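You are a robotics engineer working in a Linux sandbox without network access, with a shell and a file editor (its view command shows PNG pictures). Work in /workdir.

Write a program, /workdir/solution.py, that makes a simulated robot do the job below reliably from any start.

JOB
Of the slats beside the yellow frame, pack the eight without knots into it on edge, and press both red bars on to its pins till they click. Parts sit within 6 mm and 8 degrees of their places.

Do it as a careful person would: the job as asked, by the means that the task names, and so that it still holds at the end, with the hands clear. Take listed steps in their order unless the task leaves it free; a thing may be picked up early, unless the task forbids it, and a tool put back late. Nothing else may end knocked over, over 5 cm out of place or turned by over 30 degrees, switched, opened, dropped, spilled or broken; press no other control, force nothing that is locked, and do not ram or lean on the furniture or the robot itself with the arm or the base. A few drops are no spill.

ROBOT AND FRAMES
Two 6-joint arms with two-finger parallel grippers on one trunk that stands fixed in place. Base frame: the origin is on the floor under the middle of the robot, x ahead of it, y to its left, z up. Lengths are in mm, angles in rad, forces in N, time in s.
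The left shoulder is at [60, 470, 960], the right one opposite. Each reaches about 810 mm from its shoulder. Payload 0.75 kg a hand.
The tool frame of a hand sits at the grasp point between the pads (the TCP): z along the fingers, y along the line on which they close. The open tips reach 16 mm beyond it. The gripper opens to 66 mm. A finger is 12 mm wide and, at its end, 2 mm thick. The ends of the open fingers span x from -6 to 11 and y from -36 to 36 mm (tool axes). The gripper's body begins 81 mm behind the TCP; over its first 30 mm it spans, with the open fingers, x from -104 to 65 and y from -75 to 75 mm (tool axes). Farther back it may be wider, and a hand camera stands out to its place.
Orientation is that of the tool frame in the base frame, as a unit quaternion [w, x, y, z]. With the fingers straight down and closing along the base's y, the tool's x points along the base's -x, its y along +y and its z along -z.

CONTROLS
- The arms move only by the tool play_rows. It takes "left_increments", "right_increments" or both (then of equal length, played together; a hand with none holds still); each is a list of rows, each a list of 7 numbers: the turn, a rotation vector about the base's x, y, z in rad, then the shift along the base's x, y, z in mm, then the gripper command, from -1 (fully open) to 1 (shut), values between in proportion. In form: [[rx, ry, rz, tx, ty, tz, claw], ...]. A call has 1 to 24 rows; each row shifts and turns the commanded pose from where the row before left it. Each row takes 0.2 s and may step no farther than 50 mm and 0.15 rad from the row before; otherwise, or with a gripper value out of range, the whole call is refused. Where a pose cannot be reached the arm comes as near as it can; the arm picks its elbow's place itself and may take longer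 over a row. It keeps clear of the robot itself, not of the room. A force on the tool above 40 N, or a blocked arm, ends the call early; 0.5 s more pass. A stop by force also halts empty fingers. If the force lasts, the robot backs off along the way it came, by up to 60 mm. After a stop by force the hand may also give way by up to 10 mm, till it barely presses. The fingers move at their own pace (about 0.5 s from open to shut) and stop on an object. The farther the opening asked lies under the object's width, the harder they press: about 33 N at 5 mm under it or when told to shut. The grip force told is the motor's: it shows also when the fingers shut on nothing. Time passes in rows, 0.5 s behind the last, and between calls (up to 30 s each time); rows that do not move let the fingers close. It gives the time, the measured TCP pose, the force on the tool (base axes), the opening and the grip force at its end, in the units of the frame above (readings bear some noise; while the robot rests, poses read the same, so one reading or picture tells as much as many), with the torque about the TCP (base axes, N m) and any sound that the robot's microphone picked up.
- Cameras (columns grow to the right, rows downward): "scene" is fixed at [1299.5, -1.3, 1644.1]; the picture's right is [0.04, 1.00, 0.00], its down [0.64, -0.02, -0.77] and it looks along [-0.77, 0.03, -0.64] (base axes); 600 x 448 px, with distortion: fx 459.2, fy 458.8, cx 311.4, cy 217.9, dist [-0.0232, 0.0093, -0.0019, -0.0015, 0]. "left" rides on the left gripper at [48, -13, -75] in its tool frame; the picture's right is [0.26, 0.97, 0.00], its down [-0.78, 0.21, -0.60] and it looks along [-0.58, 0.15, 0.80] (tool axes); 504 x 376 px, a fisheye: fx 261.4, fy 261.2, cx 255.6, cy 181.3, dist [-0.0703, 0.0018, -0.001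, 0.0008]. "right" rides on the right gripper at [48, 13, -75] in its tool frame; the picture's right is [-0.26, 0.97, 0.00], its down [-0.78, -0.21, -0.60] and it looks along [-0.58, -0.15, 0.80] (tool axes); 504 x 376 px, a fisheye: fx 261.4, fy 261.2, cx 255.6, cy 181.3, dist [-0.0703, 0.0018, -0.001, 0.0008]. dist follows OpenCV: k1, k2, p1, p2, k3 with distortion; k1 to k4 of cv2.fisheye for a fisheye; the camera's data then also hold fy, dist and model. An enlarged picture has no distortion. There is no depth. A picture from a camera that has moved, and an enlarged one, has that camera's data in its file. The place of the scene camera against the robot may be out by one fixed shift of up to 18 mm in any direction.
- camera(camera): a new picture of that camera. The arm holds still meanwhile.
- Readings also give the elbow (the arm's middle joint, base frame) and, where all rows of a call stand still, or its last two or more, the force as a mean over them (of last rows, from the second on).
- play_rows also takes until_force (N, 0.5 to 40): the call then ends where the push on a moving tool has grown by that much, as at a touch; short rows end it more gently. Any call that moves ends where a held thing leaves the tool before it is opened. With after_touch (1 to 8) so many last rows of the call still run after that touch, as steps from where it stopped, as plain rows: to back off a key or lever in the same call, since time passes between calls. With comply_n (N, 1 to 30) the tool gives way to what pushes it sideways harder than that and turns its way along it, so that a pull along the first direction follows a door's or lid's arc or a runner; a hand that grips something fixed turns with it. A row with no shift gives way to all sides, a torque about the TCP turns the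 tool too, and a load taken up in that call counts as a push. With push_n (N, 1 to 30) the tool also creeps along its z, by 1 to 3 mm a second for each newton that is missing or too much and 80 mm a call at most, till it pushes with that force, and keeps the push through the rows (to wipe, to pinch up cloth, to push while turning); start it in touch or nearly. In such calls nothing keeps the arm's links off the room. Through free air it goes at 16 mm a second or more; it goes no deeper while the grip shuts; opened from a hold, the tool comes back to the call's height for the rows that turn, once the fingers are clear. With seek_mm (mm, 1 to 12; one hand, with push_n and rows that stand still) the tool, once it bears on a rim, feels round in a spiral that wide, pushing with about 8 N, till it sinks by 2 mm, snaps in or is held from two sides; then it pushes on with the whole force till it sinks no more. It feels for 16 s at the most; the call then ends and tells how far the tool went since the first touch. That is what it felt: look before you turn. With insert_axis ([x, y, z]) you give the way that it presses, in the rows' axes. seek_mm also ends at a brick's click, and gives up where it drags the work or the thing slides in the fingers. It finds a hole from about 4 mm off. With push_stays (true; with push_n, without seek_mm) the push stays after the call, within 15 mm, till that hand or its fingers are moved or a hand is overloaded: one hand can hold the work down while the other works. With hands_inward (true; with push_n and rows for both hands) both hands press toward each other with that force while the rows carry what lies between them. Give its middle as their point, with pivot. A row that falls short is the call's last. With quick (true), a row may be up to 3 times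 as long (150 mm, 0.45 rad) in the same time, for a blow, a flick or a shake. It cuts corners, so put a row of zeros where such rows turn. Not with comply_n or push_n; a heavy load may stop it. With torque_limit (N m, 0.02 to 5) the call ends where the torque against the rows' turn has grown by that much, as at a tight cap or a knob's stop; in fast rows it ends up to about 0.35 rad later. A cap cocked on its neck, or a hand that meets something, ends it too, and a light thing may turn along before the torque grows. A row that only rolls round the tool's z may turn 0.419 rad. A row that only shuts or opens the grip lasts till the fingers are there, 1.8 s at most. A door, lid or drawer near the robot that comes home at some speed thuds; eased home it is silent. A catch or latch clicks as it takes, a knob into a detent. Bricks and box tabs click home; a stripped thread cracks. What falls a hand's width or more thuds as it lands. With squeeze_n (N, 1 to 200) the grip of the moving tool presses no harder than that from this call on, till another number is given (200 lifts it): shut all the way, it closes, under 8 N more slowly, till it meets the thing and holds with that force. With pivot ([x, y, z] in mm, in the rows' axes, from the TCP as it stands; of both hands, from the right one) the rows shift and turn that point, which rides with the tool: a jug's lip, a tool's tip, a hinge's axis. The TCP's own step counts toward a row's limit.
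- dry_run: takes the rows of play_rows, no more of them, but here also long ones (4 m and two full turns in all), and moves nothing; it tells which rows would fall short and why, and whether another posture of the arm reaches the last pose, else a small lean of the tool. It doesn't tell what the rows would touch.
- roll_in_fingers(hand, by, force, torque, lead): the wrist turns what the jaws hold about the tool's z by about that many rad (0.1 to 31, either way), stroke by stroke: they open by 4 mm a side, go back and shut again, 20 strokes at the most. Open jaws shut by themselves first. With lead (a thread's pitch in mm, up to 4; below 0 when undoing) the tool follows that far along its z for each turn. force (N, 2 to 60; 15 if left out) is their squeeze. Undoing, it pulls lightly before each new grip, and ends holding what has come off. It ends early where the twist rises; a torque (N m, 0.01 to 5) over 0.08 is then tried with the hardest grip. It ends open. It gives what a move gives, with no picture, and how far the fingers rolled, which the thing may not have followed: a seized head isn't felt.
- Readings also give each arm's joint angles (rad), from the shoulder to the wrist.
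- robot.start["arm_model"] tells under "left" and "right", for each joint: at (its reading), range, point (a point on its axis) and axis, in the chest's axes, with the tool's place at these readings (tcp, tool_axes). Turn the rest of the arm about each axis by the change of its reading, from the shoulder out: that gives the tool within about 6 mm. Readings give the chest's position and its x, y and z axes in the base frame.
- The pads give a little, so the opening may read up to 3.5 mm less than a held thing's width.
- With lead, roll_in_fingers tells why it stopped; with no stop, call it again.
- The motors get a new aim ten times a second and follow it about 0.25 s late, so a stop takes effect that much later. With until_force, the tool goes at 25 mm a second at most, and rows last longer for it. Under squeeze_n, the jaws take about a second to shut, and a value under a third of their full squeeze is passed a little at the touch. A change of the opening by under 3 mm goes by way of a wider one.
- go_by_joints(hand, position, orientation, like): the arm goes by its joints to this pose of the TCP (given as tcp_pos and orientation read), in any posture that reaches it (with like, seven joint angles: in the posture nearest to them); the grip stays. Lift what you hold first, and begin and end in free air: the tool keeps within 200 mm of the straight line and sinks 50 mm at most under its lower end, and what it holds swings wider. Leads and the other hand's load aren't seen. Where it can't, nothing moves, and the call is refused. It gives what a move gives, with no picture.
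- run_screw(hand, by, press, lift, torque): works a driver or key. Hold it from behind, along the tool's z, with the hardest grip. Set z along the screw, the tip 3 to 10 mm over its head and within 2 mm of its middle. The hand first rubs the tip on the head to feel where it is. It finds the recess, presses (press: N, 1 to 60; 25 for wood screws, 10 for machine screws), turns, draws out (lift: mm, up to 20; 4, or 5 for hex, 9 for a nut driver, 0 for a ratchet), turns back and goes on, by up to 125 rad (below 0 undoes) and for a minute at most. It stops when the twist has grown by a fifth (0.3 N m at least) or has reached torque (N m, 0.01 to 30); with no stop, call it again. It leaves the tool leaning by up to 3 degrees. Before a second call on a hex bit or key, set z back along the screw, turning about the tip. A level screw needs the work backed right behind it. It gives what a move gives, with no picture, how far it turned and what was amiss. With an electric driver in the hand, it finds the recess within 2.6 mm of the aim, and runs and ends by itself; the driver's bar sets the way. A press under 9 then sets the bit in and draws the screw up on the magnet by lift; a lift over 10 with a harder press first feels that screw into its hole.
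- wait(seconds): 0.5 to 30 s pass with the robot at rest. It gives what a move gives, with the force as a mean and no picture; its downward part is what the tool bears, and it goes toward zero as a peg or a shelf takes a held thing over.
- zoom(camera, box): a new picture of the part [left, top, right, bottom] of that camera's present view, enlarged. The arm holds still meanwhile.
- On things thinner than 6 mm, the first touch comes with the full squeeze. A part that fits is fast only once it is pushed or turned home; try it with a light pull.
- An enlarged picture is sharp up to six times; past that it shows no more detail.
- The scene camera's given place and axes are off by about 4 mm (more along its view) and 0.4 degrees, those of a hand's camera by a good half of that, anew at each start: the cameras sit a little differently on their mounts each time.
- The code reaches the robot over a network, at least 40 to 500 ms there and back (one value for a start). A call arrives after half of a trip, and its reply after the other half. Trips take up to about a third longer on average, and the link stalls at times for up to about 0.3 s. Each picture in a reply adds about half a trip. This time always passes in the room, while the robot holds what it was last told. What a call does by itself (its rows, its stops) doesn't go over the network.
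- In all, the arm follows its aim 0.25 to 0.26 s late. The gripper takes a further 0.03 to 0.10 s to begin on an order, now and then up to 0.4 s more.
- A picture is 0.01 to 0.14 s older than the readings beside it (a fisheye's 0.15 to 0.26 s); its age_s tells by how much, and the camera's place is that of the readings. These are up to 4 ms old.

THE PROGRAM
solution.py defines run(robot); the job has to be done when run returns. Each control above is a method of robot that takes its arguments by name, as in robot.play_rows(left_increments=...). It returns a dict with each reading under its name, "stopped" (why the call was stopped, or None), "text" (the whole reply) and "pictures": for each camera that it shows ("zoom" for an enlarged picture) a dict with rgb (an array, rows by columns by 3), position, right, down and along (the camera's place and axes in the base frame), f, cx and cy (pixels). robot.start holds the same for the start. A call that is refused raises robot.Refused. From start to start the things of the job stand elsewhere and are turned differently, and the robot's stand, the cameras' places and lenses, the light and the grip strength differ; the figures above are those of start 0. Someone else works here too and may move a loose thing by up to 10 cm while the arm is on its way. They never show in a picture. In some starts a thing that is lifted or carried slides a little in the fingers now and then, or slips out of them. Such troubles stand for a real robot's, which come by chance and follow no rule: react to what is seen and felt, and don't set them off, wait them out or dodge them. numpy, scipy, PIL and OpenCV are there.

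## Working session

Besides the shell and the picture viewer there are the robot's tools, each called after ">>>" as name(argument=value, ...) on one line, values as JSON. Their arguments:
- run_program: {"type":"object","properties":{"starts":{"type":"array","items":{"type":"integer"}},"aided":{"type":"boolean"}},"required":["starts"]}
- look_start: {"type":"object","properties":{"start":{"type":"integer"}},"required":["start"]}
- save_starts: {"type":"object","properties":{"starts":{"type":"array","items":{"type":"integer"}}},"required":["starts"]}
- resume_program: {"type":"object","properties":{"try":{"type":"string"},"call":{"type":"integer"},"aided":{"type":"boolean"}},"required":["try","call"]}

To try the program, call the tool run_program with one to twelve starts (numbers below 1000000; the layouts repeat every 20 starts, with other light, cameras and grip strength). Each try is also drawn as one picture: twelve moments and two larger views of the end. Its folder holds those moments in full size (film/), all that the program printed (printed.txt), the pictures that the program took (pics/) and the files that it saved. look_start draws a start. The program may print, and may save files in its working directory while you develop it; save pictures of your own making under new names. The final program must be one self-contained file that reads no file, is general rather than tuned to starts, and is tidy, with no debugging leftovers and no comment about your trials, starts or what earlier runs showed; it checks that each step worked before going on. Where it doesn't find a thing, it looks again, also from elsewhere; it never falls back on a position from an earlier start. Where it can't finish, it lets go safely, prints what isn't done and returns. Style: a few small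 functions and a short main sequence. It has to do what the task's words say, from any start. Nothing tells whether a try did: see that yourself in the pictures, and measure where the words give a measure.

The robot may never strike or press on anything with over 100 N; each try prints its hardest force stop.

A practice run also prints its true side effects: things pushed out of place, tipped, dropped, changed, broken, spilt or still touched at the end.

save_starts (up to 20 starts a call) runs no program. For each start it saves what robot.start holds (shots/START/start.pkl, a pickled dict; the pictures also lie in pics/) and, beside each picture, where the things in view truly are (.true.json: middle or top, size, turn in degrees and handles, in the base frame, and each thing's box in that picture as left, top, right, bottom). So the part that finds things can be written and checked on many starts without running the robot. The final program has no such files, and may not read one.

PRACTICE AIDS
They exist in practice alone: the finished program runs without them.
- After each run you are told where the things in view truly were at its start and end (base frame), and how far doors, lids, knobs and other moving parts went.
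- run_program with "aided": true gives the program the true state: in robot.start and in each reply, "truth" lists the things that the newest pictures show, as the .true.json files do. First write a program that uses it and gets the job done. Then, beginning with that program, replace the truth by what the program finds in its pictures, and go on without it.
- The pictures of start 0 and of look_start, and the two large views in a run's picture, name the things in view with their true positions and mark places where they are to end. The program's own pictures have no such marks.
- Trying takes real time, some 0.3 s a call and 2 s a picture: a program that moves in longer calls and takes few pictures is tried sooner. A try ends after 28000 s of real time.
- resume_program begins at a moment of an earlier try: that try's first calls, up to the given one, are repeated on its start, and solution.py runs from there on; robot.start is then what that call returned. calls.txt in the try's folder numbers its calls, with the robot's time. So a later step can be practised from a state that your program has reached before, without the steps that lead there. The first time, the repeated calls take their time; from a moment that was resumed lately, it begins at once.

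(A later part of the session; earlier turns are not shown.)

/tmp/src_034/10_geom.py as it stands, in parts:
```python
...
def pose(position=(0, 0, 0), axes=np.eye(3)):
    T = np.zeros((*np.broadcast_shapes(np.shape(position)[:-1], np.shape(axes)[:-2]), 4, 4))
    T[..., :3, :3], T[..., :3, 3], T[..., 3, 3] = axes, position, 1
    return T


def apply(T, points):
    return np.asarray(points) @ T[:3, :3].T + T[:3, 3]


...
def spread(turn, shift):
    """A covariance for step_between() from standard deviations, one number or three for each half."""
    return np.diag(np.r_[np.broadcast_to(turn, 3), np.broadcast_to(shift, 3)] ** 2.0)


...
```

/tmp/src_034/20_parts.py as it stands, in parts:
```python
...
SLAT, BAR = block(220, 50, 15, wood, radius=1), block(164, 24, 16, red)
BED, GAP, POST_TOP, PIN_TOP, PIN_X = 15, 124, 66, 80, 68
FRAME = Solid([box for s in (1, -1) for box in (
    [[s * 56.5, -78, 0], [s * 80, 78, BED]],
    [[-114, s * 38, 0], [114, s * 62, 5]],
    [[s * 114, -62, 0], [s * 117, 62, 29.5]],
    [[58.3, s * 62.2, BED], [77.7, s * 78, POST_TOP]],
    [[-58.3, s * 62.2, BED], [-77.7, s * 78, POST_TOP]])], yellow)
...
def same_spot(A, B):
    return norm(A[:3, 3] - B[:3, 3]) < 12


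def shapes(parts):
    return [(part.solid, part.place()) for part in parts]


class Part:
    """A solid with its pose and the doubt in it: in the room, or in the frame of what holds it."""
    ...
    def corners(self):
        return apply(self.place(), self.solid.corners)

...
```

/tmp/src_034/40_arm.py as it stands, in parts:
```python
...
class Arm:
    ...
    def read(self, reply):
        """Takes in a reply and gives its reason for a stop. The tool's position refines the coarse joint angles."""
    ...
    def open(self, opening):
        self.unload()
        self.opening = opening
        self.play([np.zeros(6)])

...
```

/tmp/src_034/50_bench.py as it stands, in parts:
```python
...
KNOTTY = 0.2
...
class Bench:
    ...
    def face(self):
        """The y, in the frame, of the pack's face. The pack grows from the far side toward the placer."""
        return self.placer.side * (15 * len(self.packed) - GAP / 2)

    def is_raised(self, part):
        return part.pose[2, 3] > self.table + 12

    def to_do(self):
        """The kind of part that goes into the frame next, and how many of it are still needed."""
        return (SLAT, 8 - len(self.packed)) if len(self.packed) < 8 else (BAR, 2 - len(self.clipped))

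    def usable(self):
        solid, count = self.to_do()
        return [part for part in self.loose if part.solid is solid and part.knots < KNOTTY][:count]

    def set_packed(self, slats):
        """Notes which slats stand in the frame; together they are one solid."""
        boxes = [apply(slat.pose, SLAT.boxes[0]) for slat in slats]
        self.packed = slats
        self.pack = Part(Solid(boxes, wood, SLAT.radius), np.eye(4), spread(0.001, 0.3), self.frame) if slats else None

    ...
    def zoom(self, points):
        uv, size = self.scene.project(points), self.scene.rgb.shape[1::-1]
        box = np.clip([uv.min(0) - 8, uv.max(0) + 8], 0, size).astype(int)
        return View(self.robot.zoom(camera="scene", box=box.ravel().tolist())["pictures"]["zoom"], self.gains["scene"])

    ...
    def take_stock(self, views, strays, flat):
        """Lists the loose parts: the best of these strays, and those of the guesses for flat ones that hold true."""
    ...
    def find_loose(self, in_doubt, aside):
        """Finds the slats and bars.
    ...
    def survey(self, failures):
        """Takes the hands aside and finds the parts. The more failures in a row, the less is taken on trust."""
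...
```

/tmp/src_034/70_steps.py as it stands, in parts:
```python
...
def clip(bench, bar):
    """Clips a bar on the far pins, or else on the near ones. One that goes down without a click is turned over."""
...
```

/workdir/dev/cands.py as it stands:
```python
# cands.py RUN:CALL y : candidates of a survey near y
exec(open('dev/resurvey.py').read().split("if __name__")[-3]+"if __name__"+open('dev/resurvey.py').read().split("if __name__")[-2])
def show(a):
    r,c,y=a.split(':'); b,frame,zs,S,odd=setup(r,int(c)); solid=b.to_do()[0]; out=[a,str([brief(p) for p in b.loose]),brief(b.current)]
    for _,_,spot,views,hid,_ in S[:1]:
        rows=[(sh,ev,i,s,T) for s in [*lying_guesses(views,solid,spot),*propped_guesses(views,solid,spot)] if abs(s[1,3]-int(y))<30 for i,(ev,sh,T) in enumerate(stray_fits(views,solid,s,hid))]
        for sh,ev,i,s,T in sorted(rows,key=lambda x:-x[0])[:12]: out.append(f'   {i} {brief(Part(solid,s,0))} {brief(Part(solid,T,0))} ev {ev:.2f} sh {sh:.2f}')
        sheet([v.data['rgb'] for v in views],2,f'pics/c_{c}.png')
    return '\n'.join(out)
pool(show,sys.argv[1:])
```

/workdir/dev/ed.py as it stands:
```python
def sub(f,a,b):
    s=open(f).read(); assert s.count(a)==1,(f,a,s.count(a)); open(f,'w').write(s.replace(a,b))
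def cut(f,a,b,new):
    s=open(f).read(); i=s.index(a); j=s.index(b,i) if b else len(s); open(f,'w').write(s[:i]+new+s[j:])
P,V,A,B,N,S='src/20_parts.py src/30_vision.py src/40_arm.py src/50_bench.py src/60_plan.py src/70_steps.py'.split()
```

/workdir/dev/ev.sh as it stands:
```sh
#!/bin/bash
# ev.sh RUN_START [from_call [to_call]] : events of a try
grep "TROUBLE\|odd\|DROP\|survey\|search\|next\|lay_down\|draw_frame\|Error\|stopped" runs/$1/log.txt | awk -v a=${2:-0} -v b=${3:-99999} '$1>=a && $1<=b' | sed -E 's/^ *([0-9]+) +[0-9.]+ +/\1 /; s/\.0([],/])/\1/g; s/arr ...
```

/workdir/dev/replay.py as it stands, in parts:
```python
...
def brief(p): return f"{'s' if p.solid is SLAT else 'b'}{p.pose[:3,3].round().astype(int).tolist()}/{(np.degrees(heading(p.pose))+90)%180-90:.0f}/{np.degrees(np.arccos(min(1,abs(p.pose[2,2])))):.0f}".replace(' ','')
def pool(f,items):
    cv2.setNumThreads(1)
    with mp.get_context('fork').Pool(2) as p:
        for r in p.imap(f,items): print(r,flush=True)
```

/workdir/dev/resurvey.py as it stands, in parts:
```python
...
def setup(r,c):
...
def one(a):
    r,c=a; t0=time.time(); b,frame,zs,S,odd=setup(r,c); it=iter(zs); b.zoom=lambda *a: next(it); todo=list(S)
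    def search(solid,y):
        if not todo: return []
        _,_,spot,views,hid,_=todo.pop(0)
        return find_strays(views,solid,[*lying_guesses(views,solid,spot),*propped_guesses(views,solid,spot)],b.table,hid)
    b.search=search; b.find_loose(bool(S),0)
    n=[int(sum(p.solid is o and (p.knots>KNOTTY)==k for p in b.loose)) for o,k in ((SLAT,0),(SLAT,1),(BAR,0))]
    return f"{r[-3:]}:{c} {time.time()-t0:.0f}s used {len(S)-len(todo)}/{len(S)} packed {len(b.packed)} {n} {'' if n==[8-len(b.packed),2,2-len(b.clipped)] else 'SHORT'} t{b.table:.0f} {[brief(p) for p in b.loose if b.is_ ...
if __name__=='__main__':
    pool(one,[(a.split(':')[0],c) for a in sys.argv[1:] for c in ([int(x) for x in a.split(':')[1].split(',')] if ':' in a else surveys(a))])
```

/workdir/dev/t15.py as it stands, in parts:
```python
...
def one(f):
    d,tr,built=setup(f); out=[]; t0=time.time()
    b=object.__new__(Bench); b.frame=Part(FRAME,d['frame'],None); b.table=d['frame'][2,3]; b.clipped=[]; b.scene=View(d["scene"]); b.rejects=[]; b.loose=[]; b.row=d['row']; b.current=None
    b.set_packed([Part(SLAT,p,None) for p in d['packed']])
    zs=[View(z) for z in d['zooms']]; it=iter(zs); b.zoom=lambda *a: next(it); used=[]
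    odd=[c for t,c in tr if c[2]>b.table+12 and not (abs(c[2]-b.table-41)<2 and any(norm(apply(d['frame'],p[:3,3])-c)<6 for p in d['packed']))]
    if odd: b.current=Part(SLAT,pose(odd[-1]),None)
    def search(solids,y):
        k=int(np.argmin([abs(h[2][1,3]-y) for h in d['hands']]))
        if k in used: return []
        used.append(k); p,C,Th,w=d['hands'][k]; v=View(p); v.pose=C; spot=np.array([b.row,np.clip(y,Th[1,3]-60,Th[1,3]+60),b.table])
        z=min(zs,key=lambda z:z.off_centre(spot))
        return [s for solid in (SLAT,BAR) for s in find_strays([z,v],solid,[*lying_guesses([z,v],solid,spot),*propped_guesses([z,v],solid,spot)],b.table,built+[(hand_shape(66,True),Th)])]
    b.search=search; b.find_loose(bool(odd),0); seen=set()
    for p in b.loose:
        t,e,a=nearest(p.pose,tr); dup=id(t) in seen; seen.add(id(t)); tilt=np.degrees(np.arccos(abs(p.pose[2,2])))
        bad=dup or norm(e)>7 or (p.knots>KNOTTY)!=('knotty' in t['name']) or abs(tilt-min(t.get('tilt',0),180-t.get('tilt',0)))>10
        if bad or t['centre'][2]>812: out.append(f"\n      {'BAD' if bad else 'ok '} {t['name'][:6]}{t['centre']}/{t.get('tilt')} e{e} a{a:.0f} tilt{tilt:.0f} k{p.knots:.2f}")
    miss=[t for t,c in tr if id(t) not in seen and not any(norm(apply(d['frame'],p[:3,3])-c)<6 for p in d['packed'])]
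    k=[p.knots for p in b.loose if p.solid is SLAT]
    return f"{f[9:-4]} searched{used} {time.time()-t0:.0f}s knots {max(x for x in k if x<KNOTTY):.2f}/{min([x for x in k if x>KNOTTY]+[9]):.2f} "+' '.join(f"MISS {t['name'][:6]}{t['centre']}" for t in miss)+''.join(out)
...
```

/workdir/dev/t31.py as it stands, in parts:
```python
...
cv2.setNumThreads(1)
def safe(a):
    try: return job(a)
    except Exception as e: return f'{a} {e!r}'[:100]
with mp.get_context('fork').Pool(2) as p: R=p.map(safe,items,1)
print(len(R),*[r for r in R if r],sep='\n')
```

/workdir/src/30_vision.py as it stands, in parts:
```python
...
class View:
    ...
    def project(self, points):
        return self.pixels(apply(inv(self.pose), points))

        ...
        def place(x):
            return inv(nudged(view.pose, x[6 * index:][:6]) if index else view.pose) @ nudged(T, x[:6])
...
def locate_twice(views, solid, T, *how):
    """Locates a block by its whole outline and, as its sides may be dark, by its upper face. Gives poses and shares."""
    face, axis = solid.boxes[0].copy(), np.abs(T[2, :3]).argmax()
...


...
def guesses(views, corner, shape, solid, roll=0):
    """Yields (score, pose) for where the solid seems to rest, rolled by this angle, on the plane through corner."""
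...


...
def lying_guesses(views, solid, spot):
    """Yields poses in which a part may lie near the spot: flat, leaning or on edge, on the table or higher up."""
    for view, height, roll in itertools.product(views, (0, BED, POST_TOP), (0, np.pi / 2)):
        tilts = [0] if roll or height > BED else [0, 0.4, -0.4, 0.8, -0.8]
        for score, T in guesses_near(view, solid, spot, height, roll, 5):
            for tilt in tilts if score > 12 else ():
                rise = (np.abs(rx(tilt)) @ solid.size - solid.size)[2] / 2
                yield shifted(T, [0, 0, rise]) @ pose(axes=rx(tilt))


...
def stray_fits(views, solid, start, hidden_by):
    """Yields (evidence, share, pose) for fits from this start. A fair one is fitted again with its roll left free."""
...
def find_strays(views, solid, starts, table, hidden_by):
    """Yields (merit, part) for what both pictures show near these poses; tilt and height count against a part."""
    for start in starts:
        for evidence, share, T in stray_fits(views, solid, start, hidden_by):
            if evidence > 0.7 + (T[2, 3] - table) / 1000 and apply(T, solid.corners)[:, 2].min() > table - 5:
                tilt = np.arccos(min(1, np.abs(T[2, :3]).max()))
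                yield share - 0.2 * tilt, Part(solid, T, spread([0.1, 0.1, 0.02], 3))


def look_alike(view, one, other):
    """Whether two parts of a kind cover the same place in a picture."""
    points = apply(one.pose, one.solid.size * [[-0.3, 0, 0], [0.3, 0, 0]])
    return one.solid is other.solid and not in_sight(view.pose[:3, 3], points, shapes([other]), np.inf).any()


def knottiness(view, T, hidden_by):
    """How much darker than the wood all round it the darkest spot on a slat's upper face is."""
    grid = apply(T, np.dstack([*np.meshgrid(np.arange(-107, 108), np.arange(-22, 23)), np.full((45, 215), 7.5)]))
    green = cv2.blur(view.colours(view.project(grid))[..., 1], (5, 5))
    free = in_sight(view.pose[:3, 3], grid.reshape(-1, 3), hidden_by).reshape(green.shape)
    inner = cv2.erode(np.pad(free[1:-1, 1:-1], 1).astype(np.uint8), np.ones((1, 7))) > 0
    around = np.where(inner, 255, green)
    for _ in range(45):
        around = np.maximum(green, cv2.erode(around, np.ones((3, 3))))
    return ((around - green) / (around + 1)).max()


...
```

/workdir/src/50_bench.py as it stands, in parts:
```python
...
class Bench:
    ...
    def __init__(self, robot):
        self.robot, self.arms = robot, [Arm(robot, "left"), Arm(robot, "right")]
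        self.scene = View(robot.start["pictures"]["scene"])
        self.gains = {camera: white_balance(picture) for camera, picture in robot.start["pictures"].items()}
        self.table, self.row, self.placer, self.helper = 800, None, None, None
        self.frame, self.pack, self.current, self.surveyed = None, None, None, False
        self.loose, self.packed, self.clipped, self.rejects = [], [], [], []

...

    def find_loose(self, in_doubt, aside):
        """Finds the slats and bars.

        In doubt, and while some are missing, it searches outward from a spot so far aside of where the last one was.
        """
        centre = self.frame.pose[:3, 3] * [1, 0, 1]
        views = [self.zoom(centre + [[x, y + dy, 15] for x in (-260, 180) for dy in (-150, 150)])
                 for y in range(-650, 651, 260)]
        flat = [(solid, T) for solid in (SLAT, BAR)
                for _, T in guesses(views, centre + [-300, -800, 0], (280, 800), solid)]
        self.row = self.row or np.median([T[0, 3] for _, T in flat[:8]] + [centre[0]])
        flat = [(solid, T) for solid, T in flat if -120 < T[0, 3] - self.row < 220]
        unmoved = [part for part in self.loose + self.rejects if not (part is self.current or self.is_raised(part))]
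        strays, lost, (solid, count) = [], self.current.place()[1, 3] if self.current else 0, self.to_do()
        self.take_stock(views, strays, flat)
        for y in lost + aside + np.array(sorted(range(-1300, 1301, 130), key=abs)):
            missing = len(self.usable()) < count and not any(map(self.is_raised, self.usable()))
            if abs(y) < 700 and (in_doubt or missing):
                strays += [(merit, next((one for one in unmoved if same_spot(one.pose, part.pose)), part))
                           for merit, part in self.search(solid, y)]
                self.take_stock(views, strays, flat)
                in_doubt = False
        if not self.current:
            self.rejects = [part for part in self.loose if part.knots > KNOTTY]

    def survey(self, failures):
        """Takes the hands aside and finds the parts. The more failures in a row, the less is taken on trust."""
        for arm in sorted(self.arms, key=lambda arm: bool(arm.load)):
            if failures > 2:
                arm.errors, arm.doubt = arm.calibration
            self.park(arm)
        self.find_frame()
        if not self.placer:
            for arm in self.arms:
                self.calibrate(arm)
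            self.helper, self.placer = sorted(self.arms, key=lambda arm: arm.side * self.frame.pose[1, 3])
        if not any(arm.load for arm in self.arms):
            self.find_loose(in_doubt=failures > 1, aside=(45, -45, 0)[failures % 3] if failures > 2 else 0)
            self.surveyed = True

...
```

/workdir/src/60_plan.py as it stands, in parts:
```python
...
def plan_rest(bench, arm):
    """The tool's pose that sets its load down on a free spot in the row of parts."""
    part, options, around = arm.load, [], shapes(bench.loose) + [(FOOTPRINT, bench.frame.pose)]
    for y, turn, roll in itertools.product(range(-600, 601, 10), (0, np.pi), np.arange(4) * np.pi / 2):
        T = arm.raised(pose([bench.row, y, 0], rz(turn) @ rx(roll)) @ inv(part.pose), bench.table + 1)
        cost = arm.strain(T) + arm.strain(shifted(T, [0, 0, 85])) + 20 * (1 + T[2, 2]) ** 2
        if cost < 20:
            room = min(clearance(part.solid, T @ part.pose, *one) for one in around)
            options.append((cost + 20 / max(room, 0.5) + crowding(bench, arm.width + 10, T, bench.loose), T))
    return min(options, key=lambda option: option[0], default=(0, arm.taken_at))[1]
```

```bash
cd /workdir; python - <<'E'
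exec(open('dev/ed.py').read())
sub(V,"(0, BED, POST_TOP), (0, np.pi / 2))","(0, BED, POST_TOP, PIN_TOP), (0, np.pi / 2))")
sub(V,'''            if evidence > 0.7 + (T[2, 3] - table) / 1000 and apply(T, solid.corners)[:, 2].min() > table - 5:
                tilt = np.arccos(min(1, np.abs(T[2, :3]).max()))
                yield share - 0.2 * tilt, Part(solid, T, spread([0.1, 0.1, 0.02], 3))
''','''            height, tilt = T[2, 3] - table, np.arccos(min(1, np.abs(T[2, :3]).max()))
            if evidence > 0.7 + height / 1000 and apply(T, solid.corners)[:, 2].min() > table - 5:
                yield share - 0.2 * tilt - 0.003 * np.clip(height, 8, 22), Part(solid, T, spread([0.1, 0.1, 0.02], 3))
''')
cut(B,"    def find_loose(","    def survey(",'''    def find_loose(self, failures):
        """Finds the slats and bars; the scene camera alone shows those that lie flat.

        While some are missing, it searches where the last one was, at the frame, and then ever farther off. After
        failures in a row it makes the first two searches in any case, each time from another spot.
        """
        centre = self.frame.pose[:3, 3] * [1, 0, 1]
        views = [self.zoom(centre + [[x, y + dy, 15] for x in (-260, 180) for dy in (-150, 150)])
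                 for y in range(-650, 651, 260)]
        flat = [(solid, T) for solid in (SLAT, BAR)
                for _, T in guesses(views, centre + [-300, -800, 0], (280, 800), solid)]
        self.row = self.row or np.median([T[0, 3] for _, T in flat[:8]] + [centre[0]])
        flat = [(solid, T) for solid, T in flat if -120 < T[0, 3] - self.row < 220]
        before = [part for part in self.loose + self.rejects if not (part is self.current or self.is_raised(part))]
        strays, lost, (solid, count) = [], self.current.place()[1, 3] if self.current else 0, self.to_do()
        self.take_stock(views, strays, flat)
        unmoved = [part for part in self.loose if any(same_spot(part.pose, one.pose) for one in before)]
        spots = np.insert(lost + np.array(sorted(range(-1300, 1301, 130), key=abs)), 1, self.frame.pose[1, 3])
        for index, y in enumerate(spots + (45, -45, 0)[failures % 3] * (failures > 1)):
            missing = len(self.usable()) < count and not any(map(self.is_raised, self.usable()))
            if abs(y) < 700 and (missing or failures > 1 and index < 2):
                strays += [(merit, part) for merit, part in self.search(solid, y)
                           if not any(look_alike(self.scene, part, one) for one in unmoved)]
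                self.take_stock(views, strays, flat)
        if not self.current:
            self.rejects = [part for part in self.loose if part.knots > KNOTTY]
            self.row_ends = [end(part.pose[1, 3] for part in (self.frame, *self.loose)) for end in (min, max)]

    def check_pack(self):
        """Strikes off the slats that have toppled from the pack's face."""
        view = self.zoom(apply(self.frame.pose, 1.2 * FRAME.corners))
        while 0 < len(self.packed) < 8:
            _, shares = locate_twice([view], SLAT, self.packed[-1].place(), spread(0.005, 1.5), 5, shapes([self.frame]))
            if np.mean(shares) > 0.6:
                break
            self.set_packed(self.packed[:-1])

''')
sub(B,'''        if not any(arm.load for arm in self.arms):
            self.find_loose(in_doubt=failures > 1, aside=(45, -45, 0)[failures % 3] if failures > 2 else 0)
''','''        if failures > 1:
            self.check_pack()
        if not any(arm.load for arm in self.arms):
            self.find_loose(failures)
''')
sub(B,"self.table, self.row, self.placer, self.helper = 800, None, None, None","self.table, self.row, self.row_ends, self.placer, self.helper = 800, None, None, None, None")
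sub(N,"range(-600, 601, 10)","np.arange(*bench.row_ends, 10)")
E
sed -i 's/b.find_loose(bool(S),0)/b.find_loose(1)/' dev/resurvey.py
sed -i 's/b.find_loose(bool(odd),0)/b.find_loose(2*bool(odd))/' dev/t15.py
timeout 570 python dev/resurvey.py 034_start254:150,343,484,544 034_start253:411,496 034_start241:346,452,580 034_start245:873,207,265,1330 034_start240:801,187 034_start243:325 034_start244:212,332,370,446,488 034_start247:480,864 034_start250:491,573,988 034_start256:850 034_start259:248
```

```text
254:150 55s used 1/7 packed 0 [8, 2, 2]  t806 ['s[530,-87,825]/84/0'] ['cle[529,-91,822]/-96/0']
254:343 58s used 1/1 packed 0 [6, 2, 2] SHORT t806 ['s[575,-99,840]/51/18'] ['cle[531,-90,822]/-95/0 cle[571,-105,832]/-128/18']
254:484 69s used 1/1 packed 1 [4, 2, 2] SHORT t806 [] ['cle[531,-90,822]/-95/0 cle[572,-105,832]/-128/18']
254:544 53s used 2/2 packed 1 [4, 2, 2] SHORT t806 ['s[516,168,819]/-88/6'] ['cle[513,-163,822]/-77/0 cle[569,-190,830]/-78/18 cle[513,163,816]/-88/7']
253:411 30s used 1/1 packed 1 [5, 2, 2] SHORT t803 ['s[534,-298,817]/25/7'] ['cle[511,81,861]/-100/92 cle[528,-294,817]/24/172']
253:496 26s used 1/1 packed 1 [5, 2, 2] SHORT t803 ['s[513,-307,824]/-1/90'] ['cle[500,-68,823]/174/180 cle[508,58,847]/-98/90 cle[508,-302,825]/179/90']
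241:346 26s used 1/1 packed 3 [5, 2, 2]  t809 ['s[471,108,838]/-7/4'] ['cle[459,85,823]/-178/0 cle[461,101,838]/-7/0']
241:452 90s used 4/4 packed 3 [4, 2, 2] SHORT t809 [] ['cle[467,-28,823]/133/0 cle[436,-641,7]/-175/0']
241:580 62s used 1/1 packed 3 [4, 2, 2] SHORT t808 [] ['cle[467,-28,823]/133/0 cle[436,-641,7]/-175/0']
245:873 21s used 1/10 packed 8 [0, 2, 2]  t804 ['b[555,190,891]/-89/1'] ['kee[552,176,888]/-89/0']
245:207 48s used 1/1 packed 1 [6, 2, 2] SHORT t805 ['s[471,21,819]/53/6'] ['cle[470,8,819]/-127/6']
245:265 21s used 1/1 packed 1 [7, 2, 2]  t805 ['s[491,158,848]/2/88'] []
245:1330 23s used 1/1 packed 8 [0, 2, 1]  t804 ['b[558,184,895]/-88/1'] ['kee[552,172,875]/-88/0 kee[554,171,891]/92/0']
240:801 17s used 1/1 packed 8 [0, 2, 1]  t809 ['b[482,-111,827]/-48/0'] ['kee[543,182,875]/85/0 kee[484,-115,823]/132/0']
240:187 7s used 0/0 packed 1 [7, 2, 2]  t809 [] []
243:325 51s used 1/1 packed 2 [6, 2, 2]  t799 ['s[510,-48,818]/46/6'] ['cle[507,-50,819]/46/7']
244:212 7s used 0/0 packed 1 [7, 1, 2] SHORT t810 [] ['cle[413,-125,822]/-159/180']
```

```bash
cd /workdir; free -m; cat /sys/fs/cgroup/memory.max /sys/fs/cgroup/memory.events 2>/dev/null; bash dev/ev.sh 034_start244 190 260; awk '$1>=212 && $1<=230' runs/034_start244/log.txt | cut -c1-200; time timeout 100 python dev/resurvey.py 034_start244:332
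```

```text
               total        used        free      shared  buff/cache   available
Mem:            3984         347        3389          13         504        3637
Swap:              0           0           0
190 DROP slat 34 44 [ 369.8 -122.8 975.1] ['hand_over', 'stand']
192 TROUBLE hand_over a part slipped out of the right hand
193 odd cle[413, -125, 822]/-159/180
212 odd cle[413, -125, 822]/-159/180
212 survey [7, 1, 2] [357.6 64.6 809.7] -0.4
212 next slat [359.5 284. 817.3] 4 0 
 212  402.2    odd cle[413.0, -125.0, 822.0]/-159.0/180
 212  402.2 survey [7, 1, 2] [357.6  64.6 809.7] -0.4
 212  402.2 next slat [359.5 284.  817.3] 4 0 
 212  402.2 == pack 1
 212  402.2 == pick 1 left
 215  419.5 look025 pick l 114/127 174/176 ends 84/88 cam [-0.1  0.1  0.  -0.4  0.1 -0.2] slat[-0.1  0.   0.   0.2 -0.  -0.1]
 216  422.2   move l [-0.1  0.1 -0.   0.5  0.7  0.7] F [ 0.3 -1.   3.7] w 59.0
 218  422.2 look026 pick l 88/92 166/167 ends 78/83 cam [-0.1 -0.   0.  -0.3  0.4 -0.1] slat[-0.1 -0.   0.  -0.2  0.3 -0. ]
 220  425.4   settle l 2 [-0.   0.1  0.1 -0.1  0.2  0.9]
 221  427.3   move l [-0.   0.1  0.  -0.9 -0.   1.5] F [1.1 0.5 3.6] w 59.0
 223  427.3 look027 pick l 86/89 144/146 ends 76/80 cam [-0.  -0.   0.   0.1 -0.   0.3] slat[-0. -0. -0.  0.  0. -0.]
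 224  429.0   shut l 49.5 19.9 [-0.  -0.   0.  -0.   0.1 -0.5]
 225  430.8   move l [ 0.1 -0.3  0.1  0.8  0.1  1.6] F [ 0.4 -0.2 -5.9] w 49.5
 225  430.8 == hand_over 1 left right
real	0m0.534s
user	0m0.603s
sys	0m0.083s
```

```bash
cd /workdir; python - <<'E'
exec(open('dev/ed.py').read())
cut(B,"    def find_loose(","    def check_pack(",'''    def guess_flat(self):
        """Enlarged pictures of the row of parts, and (solid, pose) for what seems to lie flat in it."""
        centre = self.frame.pose[:3, 3] * [1, 0, 1]
        views = [self.zoom(centre + [[x, y + dy, 15] for x in (-260, 180) for dy in (-150, 150)])
                 for y in range(-650, 651, 260)]
        flat = [(solid, T) for solid in (SLAT, BAR)
                for _, T in guesses(views, centre + [-300, -800, 0], (280, 800), solid)]
        self.row = self.row or np.median([T[0, 3] for _, T in flat[:8]] + [centre[0]])
        return views, [(solid, T) for solid, T in flat if -120 < T[0, 3] - self.row < 220]

    def find_loose(self, failures):
        """Finds the slats and bars.

        While it lacks some of the kind that is next, it searches: where the last one was, at the frame, then ever
        farther off. If any part is gone it makes the first of these searches, after failures in a row the first two.
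        """
        before = [part for part in self.loose + self.rejects if not (part is self.current or self.is_raised(part))]
        (views, flat), strays, (solid, count) = self.guess_flat(), [], self.to_do()
        self.take_stock(views, strays, flat)
        unmoved = [part for part in self.loose if any(same_spot(part.pose, one.pose) for one in before)]
        at_least = 2 if failures > 1 else len(self.loose + self.packed + self.clipped) < len(self.first_spots)
        last = self.current.place()[1, 3] if self.current else 0
        spots = np.insert(last + np.array(sorted(range(-1300, 1301, 130), key=abs)), 1, self.frame.pose[1, 3])
        for index, y in enumerate(spots + (45, -45, 0)[failures % 3] * (failures > 1)):
            lacking = len(self.usable()) < count and not any(map(self.is_raised, self.usable()))
            if abs(y) < 700 and (lacking or index < at_least):
                strays += [(merit, part) for merit, part in self.search(solid, y)
                           if not any(look_alike(self.scene, part, one) for one in unmoved)]
                self.take_stock(views, strays, flat)
        if not self.current:
            self.rejects = [part for part in self.loose if part.knots > KNOTTY]
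            self.first_spots = sorted(part.pose[1, 3] for part in self.loose)

''')
sub(B,"self.table, self.row, self.row_ends, self.placer, self.helper = 800, None, None, None, None","self.table, self.row, self.placer, self.helper = 800, None, None, None")
sub(B,"self.loose, self.packed, self.clipped, self.rejects = [], [], [], []","self.loose, self.packed, self.clipped, self.rejects, self.first_spots = [], [], [], [], []")
sub(N,"    for y, turn, roll in itertools.product(np.arange(*bench.row_ends, 10), (0, np.pi), np.arange(4) * np.pi / 2):","    along = np.arange(bench.first_spots[0], bench.first_spots[-1], 10)\n    for y, turn, roll in itertools.product(along, (0, np.pi), np.arange(4) * np.pi / 2):")
sub('dev/resurvey.py',"b.search=search; b.find_loose(1)","b.search=search; b.first_spots=[0]*12; b.find_loose(1)")
sub('dev/resurvey.py',"    pool(one,","    def safe(a):\n        try: return one(a)\n        except Exception as e: import traceback; return f'{a} {traceback.format_exc()[-300:]}'\n    pool(safe,")
sub('dev/t15.py',"b.rejects=[];","b.rejects=[]; b.first_spots=[0]*12;")
E
timeout 570 python dev/resurvey.py 034_start244:332,370,446,488 034_start247:480,864 034_start250:491,573,988 034_start256:850 034_start259:248 $(for s in 240 241 243 244 245 247 250 251 253 254 256 259; do echo 034_start$s:38; done) 031_start228 032_start228
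```

```text
('034_start244', 332) ^^^^^^^^^^^^^^^^^^^^^^^
  File "/workdir/dev/resurvey.py", line 20, in <lambda>
    r,c=a; t0=time.time(); b,frame,zs,S,odd=setup(r,c); it=iter(zs); b.zoom=lambda *a: next(it); todo=list(S)
                                                                                       ~~~~^^^^
StopIteration

244:370 53s used 1/1 packed 2 [5, 2, 2] SHORT t810 [] ['cle[363,-93,816]/-177/158']
244:446 55s used 1/1 packed 2 [6, 2, 2]  t810 ['s[406,-162,832]/37/0'] ['cle[407,-151,822]/37/0']
244:488 49s used 1/1 packed 2 [6, 2, 2]  t810 ['s[383,-132,832]/48/0'] ['cle[383,-121,822]/48/0']
247:480 47s used 1/1 packed 4 [4, 2, 2]  t803 ['s[517,-38,817]/69/5'] ['cle[525,-44,817]/-110/5']
247:864 19s used 1/1 packed 8 [0, 2, 1]  t803 ['b[498,-128,825]/69/0'] ['kee[546,176,875]/-88/0 kee[506,-133,823]/69/0']
250:491 39s used 1/1 packed 4 [4, 2, 2]  t790 ['s[579,33,834]/-84/21'] ['cle[576,36,846]/-84/21']
250:573 27s used 1/1 packed 4 [4, 2, 2]  t790 ['s[543,187,837]/5/90'] ['cle[539,187,847]/-175/90']
250:988 20s used 1/1 packed 8 [0, 1, 1] SHORT t790 ['b[538,-87,800]/31/4'] ['kee[614,172,875]/-85/0 kee[534,-87,819]/-149/168']
256:850 26s used 1/1 packed 7 [1, 2, 2]  t811 ['s[488,-87,902]/-3/88'] ['cle[488,-93,891]/-2/90']
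259:248 49s used 1/1 packed 1 [7, 2, 2]  t803 ['s[518,-35,822]/-71/1'] ['cle[522,-42,822]/-70/0']
240:38 8s used 0/0 packed 0 [8, 2, 2]  t809 [] []
241:38 8s used 0/0 packed 0 [8, 2, 2]  t809 [] []
243:38 8s used 0/0 packed 0 [8, 2, 2]  t799 [] []
('034_start244', 38) b.zoom=lambda *a: next(it); todo=list(S)
                                            ~~~~~^^^^^
  File "/workdir/dev/resurvey.py", line 15, in setup
    frame=View(load(seq[0]),b.gains['scene']); seq=seq[1:] if prev or off else seq[-6:]
                    ~~~^^^
IndexError: list index out of range

245:38 9s used 0/0 packed 0 [8, 2, 2]  t805 [] []
247:38 9s used 0/0 packed 0 [8, 2, 2]  t803 [] []
250:38 10s used 0/0 packed 0 [8, 2, 1] SHORT t791 [] []
251:38 7s used 0/0 packed 0 [8, 2, 2]  t807 [] []
253:38 8s used 0/0 packed 0 [8, 2, 2]  t803 [] []
254:38 9s used 0/0 packed 0 [8, 2, 2]  t805 [] []
256:38 7s used 0/0 packed 0 [8, 2, 2]  t812 [] []
259:38 8s used 0/0 packed 0 [8, 2, 2]  t804 [] []
('031_start228', 13)         ~~~~~^^^^^
  File "/workdir/dev/resurvey.py", line 10, in setup
    b=restore(f'{d}/state_{min(s for s in states if s>=c)}.pkl'); b.scene=View({**b.scene.data,'rgb':np.zeros((448,600,3))})
                           ~~~^^^^^^^^^^^^^^^^^^^^^^^^^^^
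ValueError: min() iterable argument is empty

('031_start228', 94)         ~~~~~^^^^^
  File "/workdir/dev/resurvey.py", line 10, in setup
    b=restore(f'{d}/state_{min(s for s in states if s>=c)}.pkl'); b.scene=View({**b.scene.data,'rgb':np.zeros((448,600,3))})
                           ~~~^^^^^^^^^^^^^^^^^^^^^^^^^^^
ValueError: min() iterable argument is empty

('031_start228', 177)         ~~~~~^^^^^
  File "/workdir/dev/resurvey.py", line 10, in setup
    b=restore(f'{d}/state_{min(s for s in states if s>=c)}.pkl'); b.scene=View({**b.scene.data,'rgb':np.zeros((448,600,3))})
                           ~~~^^^^^^^^^^^^^^^^^^^^^^^^^^^
ValueError: min() iterable argument is empty

('031_start228', 219)         ~~~~~^^^^^
  File "/workdir/dev/resurvey.py", line 10, in setup
    b=restore(f'{d}/state_{min(s for s in states if s>=c)}.pkl'); b.scene=View({**b.scene.data,'rgb':np.zeros((448,600,3))})
                           ~~~^^^^^^^^^^^^^^^^^^^^^^^^^^^
ValueError: min() iterable argument is empty

('031_start228', 241)         ~~~~~^^^^^
  File "/workdir/dev/resurvey.py", line 10, in setup
    b=restore(f'{d}/state_{min(s for s in states if s>=c)}.pkl'); b.scene=View({**b.scene.data,'rgb':np.zeros((448,600,3))})
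                           ~~~^^^^^^^^^^^^^^^^^^^^^^^^^^^
ValueError: min() iterable argument is empty

('031_start228', 267)         ~~~~~^^^^^
  File "/workdir/dev/resurvey.py", line 10, in setup
    b=restore(f'{d}/state_{min(s for s in states if s>=c)}.pkl'); b.scene=View({**b.scene.data,'rgb':np.zeros((448,600,3))})
                           ~~~^^^^^^^^^^^^^^^^^^^^^^^^^^^
ValueError: min() iterable argument is empty

('031_start228', 293)         ~~~~~^^^^^
  File "/workdir/dev/resurvey.py", line 10, in setup
    b=restore(f'{d}/state_{min(s for s in states if s>=c)}.pkl'); b.scene=View({**b.scene.data,'rgb':np.zeros((448,600,3))})
                           ~~~^^^^^^^^^^^^^^^^^^^^^^^^^^^
ValueError: min() iterable argument is empty

('031_start228', 319)         ~~~~~^^^^^
  File "/workdir/dev/resurvey.py", line 10, in setup
    b=restore(f'{d}/state_{min(s for s in states if s>=c)}.pkl'); b.scene=View({**b.scene.data,'rgb':np.zeros((448,600,3))})
                           ~~~^^^^^^^^^^^^^^^^^^^^^^^^^^^
ValueError: min() iterable argument is empty

('031_start228', 345)         ~~~~~^^^^^
  File "/workdir/dev/resurvey.py", line 10, in setup
    b=restore(f'{d}/state_{min(s for s in states if s>=c)}.pkl'); b.scene=View({**b.scene.data,'rgb':np.zeros((448,600,3))})
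                           ~~~^^^^^^^^^^^^^^^^^^^^^^^^^^^
ValueError: min() iterable argument is empty

('031_start228', 371)         ~~~~~^^^^^
  File "/workdir/dev/resurvey.py", line 10, in setup
    b=restore(f'{d}/state_{min(s for s in states if s>=c)}.pkl'); b.scene=View({**b.scene.data,'rgb':np.zeros((448,600,3))})
                           ~~~^^^^^^^^^^^^^^^^^^^^^^^^^^^
ValueError: min() iterable argument is empty

('032_start228', 13)         ~~~~~^^^^^
  File "/workdir/dev/resurvey.py", line 10, in setup
    b=restore(f'{d}/state_{min(s for s in states if s>=c)}.pkl'); b.scene=View({**b.scene.data,'rgb':np.zeros((448,600,3))})
                           ~~~^^^^^^^^^^^^^^^^^^^^^^^^^^^
ValueError: min() iterable argument is empty

('032_start228', 51)         ~~~~~^^^^^
  File "/workdir/dev/resurvey.py", line 10, in setup
    b=restore(f'{d}/state_{min(s for s in states if s>=c)}.pkl'); b.scene=View({**b.scene.data,'rgb':np.zeros((448,600,3))})
                           ~~~^^^^^^^^^^^^^^^^^^^^^^^^^^^
ValueError: min() iterable argument is empty

('032_start228', 120)         ~~~~~^^^^^
  File "/workdir/dev/resurvey.py", line 10, in setup
    b=restore(f'{d}/state_{min(s for s in states if s>=c)}.pkl'); b.scene=View({**b.scene.data,'rgb':np.zeros((448,600,3))})
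                           ~~~^^^^^^^^^^^^^^^^^^^^^^^^^^^
ValueError: min() iterable argument is empty

('032_start228', 166)         ~~~~~^^^^^
  File "/workdir/dev/resurvey.py", line 10, in setup
    b=restore(f'{d}/state_{min(s for s in states if s>=c)}.pkl'); b.scene=View({**b.scene.data,'rgb':np.zeros((448,600,3))})
                           ~~~^^^^^^^^^^^^^^^^^^^^^^^^^^^
ValueError: min() iterable argument is empty

('032_start228', 206)         ~~~~~^^^^^
  File "/workdir/dev/resurvey.py", line 10, in setup
    b=restore(f'{d}/state_{min(s for s in states if s>=c)}.pkl'); b.scene=View({**b.scene.data,'rgb':np.zeros((448,600,3))})
                           ~~~^^^^^^^^^^^^^^^^^^^^^^^^^^^
ValueError: min() iterable argument is empty

('032_start228', 249)         ~~~~~^^^^^
  File "/workdir/dev/resurvey.py", line 10, in setup
    b=restore(f'{d}/state_{min(s for s in states if s>=c)}.pkl'); b.scene=View({**b.scene.data,'rgb':np.zeros((448,600,3))})
                           ~~~^^^^^^^^^^^^^^^^^^^^^^^^^^^
ValueError: min() iterable argument is empty

('032_start228', 324)         ~~~~~^^^^^
  File "/workdir/dev/resurvey.py", line 10, in setup
    b=restore(f'{d}/state_{min(s for s in states if s>=c)}.pkl'); b.scene=View({**b.scene.data,'rgb':np.zeros((448,600,3))})
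                           ~~~^^^^^^^^^^^^^^^^^^^^^^^^^^^
ValueError: min() iterable argument is empty
```

```bash
cd /workdir; bash dev/ev.sh 034_start250 | grep survey; bash dev/ev.sh 034_start244 300 410; python dev/cands.py 034_start244:370:-103; ls runs/034_start244/pics | wc -l; grep -c "camera\|zoom" runs/034_start244/calls.txt
```

```text
39 survey [8, 2, 2] [615.1 93. 791.3] -4.5
377 survey [5, 2, 2] [550.6 166.7 790.6] 4.4
491 survey [4, 2, 2] [550.3 166.6 790.3] 4.4
573 survey [4, 2, 2] [550.1 166.5 790.1] 4.4
634 survey [3, 2, 2] [550. 166.5 789.9] 4.4
672 survey [3, 2, 2] [549.9 166.4 789.8] 4.4
940 survey [0, 2, 1] [549.7 166.2 789.8] 4.4
988 survey [0, 2, 1] [549.6 166.2 789.7] 4.4
1033 survey [0, 2, 1] [549.6 166.2 789.7] 4.4
1088 survey [0, 2, 1] [549.6 166.2 789.7] 4.4
318 TROUBLE hand_over a part is not where it was expected ('r', ([ 303.7, -136.9, 954.6]))
319 odd cle[395, -119, 917]/-176/141
332 odd cle[414, -136, 894]/-160/170
332 survey [5, 1, 2] [357.6 64.6 809.6] -0.4
332 next slat [ 405.8 -142.9 914.1] 21 1 held
338 TROUBLE hand_over a part is not where it was expected ('r', ([ 306. , -135.4, 951.7]))
339 odd cle[397, -116, 915]/-175/141
345 == lay_down 2 right
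348 REPLY play_rows ['stopped in row 7 (right hand): the force on the tool changed by as much as was a']
s-110:7 370 odd cle[363, -93, 816]/-177/158
370 survey [6, 1, 2] [357.7 64.6 809.6] -0.4
370 next slat [ 358.9 -102. 814.6] 3 4 
377 TROUBLE pick a part is not where it was expected
s-55:13 404 survey [6, 2, 2] [357.7 64.6 809.6] -0.4
404 next slat [426.2 -66.6 818.4] 2 1 
034_start244:370:-103
['s[352,545,817]/0/0', 's[353,-235,817]/-2/0', 's[333,-308,817]/1/0', 's[345,-378,817]/0/0', 's[326,477,817]/-1/0', 's[351,381,817]/-1/0', 'b[335,-503,818]/84/0', 'b[385,648,818]/-28/0']
s[88,0,10]/0/0
   1 s[362,-96,826]/3/23 s[359,-102,821]/3/22 ev 0.86 sh 0.98
   1 s[362,-96,817]/3/0 s[361,-98,808]/3/3 ev 0.66 sh 0.91
   2 s[362,-96,826]/3/23 s[358,-97,825]/3/39 ev 0.68 sh 0.81
   2 s[362,-96,833]/3/46 s[359,-98,826]/3/39 ev 0.68 sh 0.81
   0 s[362,-96,826]/3/23 s[360,-97,824]/3/38 ev 0.86 sh 0.74
   0 s[362,-96,833]/3/46 s[362,-99,828]/2/39 ev 0.45 sh 0.61
   0 s[362,-96,826]/3/23 s[364,-97,823]/3/29 ev 0.47 sh 0.51
   1 s[372,-114,848]/3/46 s[371,-124,846]/3/48 ev 0.34 sh 0.50
   1 s[340,-110,835]/3/90 s[340,-110,833]/3/89 ev 0.41 sh 0.50
   1 s[350,-96,848]/4/46 s[351,-96,844]/3/45 ev 0.38 sh 0.48
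   1 s[350,-96,832]/4/0 s[357,-95,824]/4/3 ev 0.41 sh 0.46
   1 s[372,-114,848]/3/46 s[373,-109,839]/3/47 ev 0.31 sh 0.45
764
379
```

View /workdir/pics/c_370.png

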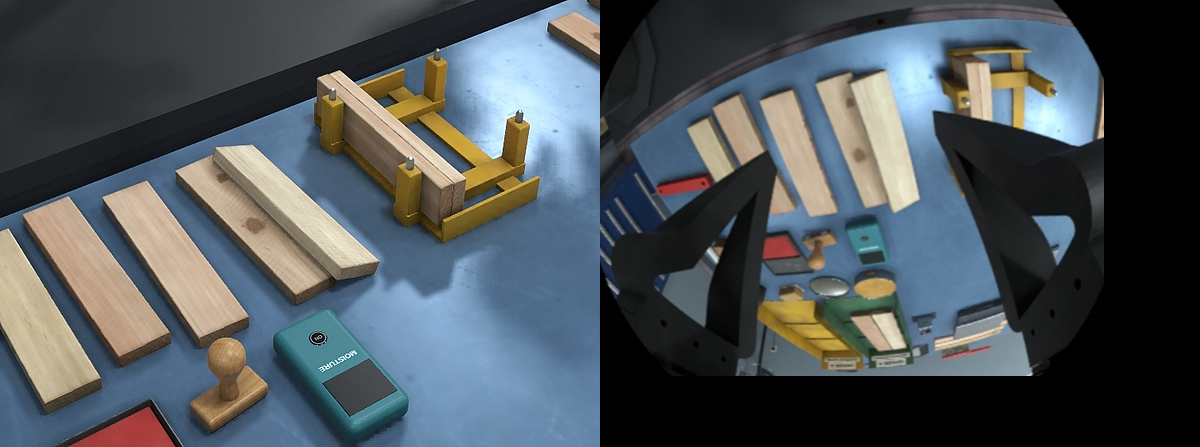

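```bash
cd /workdir; python - <<'E'
exec(open('dev/ed.py').read())
cut(V,"def look_alike(","def knottiness(",'''def look_alike(view, one, other):
    """Whether two parts of a kind cover the same place in a picture, but for a shift along them."""
    (a, b), ends = (view.project(apply(part.pose, [[-80, 0, 0], [80, 0, 0]])) @ [1, 1j] for part in (one, other))
    offsets = (ends - (a + b) / 2) / (b - a)
    return one.solid is other.solid and abs(offsets.real.mean()) < 0.35 and np.abs(offsets.imag).max() < 0.11


''')
E
bash dev/ev.sh 034_start250 960 1040;  python dev/cands.py 034_start250:988:-87 & python dev/resurvey.py 034_start244:370 034_start250:39; wait
```

```text
960 TROUBLE hand_over a part slipped out of the right hand
961 odd kee[614, 172, 875]/-85/0 kee[534, -87, 819]/-149/168
s-46:28 988 odd kee[614, 172, 875]/-85/0 kee[534, -87, 819]/-149/168
988 survey [0, 2, 1] [549.6 166.2 789.7] 4.4
988 next bar [536.4 -87.6 808.6] -150 7 
1003 DROP bar 13 17 [565.8 -23.5 909.2] ['hand_over', 'clip']
1005 TROUBLE hand_over a part slipped out of the right hand
1006 odd kee[614, 172, 875]/-85/0
s30:25 1033 odd kee[614, 172, 875]/-85/0
1033 survey [0, 2, 1] [549.6 166.2 789.7] 4.4
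1033 next bar [548.2 -7.5 798.8] 49 1 
034_start250:988:-87
['s[559,394,797]/-1/0', 's[556,-129,797]/1/0', 'b[541,-204,797]/23/0']
b[541,-204,797]/23/0
   1 b[539,-90,802]/32/23 b[538,-89,805]/31/18 ev 0.80 sh 0.95
   2 b[521,-96,798]/30/0 b[533,-91,804]/30/9 ev 0.82 sh 0.95
   2 b[531,-90,813]/32/0 b[536,-89,808]/30/9 ev 0.82 sh 0.95
   2 b[531,-90,817]/32/23 b[536,-89,808]/30/9 ev 0.82 sh 0.95
   1 b[539,-90,798]/32/0 b[538,-87,800]/31/4 ev 0.82 sh 0.92
   1 b[521,-96,802]/30/23 b[529,-94,808]/31/19 ev 0.78 sh 0.91
   1 b[533,-88,813]/32/0 b[535,-87,815]/31/2 ev 0.76 sh 0.87
   1 b[531,-90,813]/32/0 b[534,-88,815]/31/2 ev 0.75 sh 0.87
   1 b[533,-88,817]/32/23 b[536,-89,816]/31/19 ev 0.78 sh 0.86
   1 b[531,-90,817]/32/23 b[536,-90,816]/31/19 ev 0.78 sh 0.86
   2 b[533,-88,817]/32/23 b[539,-87,811]/30/13 ev 0.71 sh 0.84
   2 b[531,-90,817]/32/23 b[539,-87,811]/30/13 ev 0.71 sh 0.84
244:370 54s used 1/1 packed 2 [5, 2, 2] SHORT t810 [] ['cle[363,-93,816]/-177/158']
250:39 11s used 0/0 packed 0 [8, 2, 2]  t791 [] []
```

```bash
cd /workdir; python - <<'E'
exec(open('dev/ed.py').read())
sub(V,"0.003 * np.clip(height, 8, 22)","min(height, 22) / 1000")
E
cat > /tmp/q.py <<'E'
exec(open('dev/resurvey.py').read().rsplit("if __name__",1)[0])
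b,frame,zs,S,odd=setup('034_start244',370); it=iter(zs); b.zoom=lambda *a: next(it)
before=b.loose+b.rejects
views,flat=b.guess_flat(); b.take_stock(views,[],flat); print([(brief(p),round(p.knots,2)) for p in b.loose]); print([brief(p) for p in b.rejects])
_,_,spot,v,hid,_=S[0]
for s in lying_guesses(v,SLAT,spot):
    if abs(s[1,3]+100)<10:
        for ev,sh,T in stray_fits(v,SLAT,s,hid):
            if ev>0.7: p=Part(SLAT,T,0); print(brief(p),ev,sh,p.corners()[:,2].min()-b.table,[brief(o) for o in b.loose if look_alike(b.scene,p,o)])
E
python /tmp/q.py
```

```text
[('s[352,545,817]/0/0', np.float32(0.06)), ('s[353,-235,817]/-2/0', np.float32(0.04)), ('s[333,-308,817]/1/0', np.float32(0.03)), ('s[345,-378,817]/0/0', np.float32(0.05)), ('s[326,477,817]/-1/0', np.float32(0.06)), ('s[351,381,817]/-1/0', np.float32(0.35)), ('s[355,-144,817]/3/0', np.float32(0.41)), ('b[334,-503,818]/84/0', 0), ('b[385,648,818]/-28/0', 0)]
['s[352,-141,817]/-0/0', 's[352,381,817]/-1/0']
s[360,-97,824]/3/38 0.8621036138833067 0.7433155080213903 -7.960235483125643 []
s[359,-102,821]/3/22 0.8621036138833067 0.9808917197452229 -5.296287064943726 []
```

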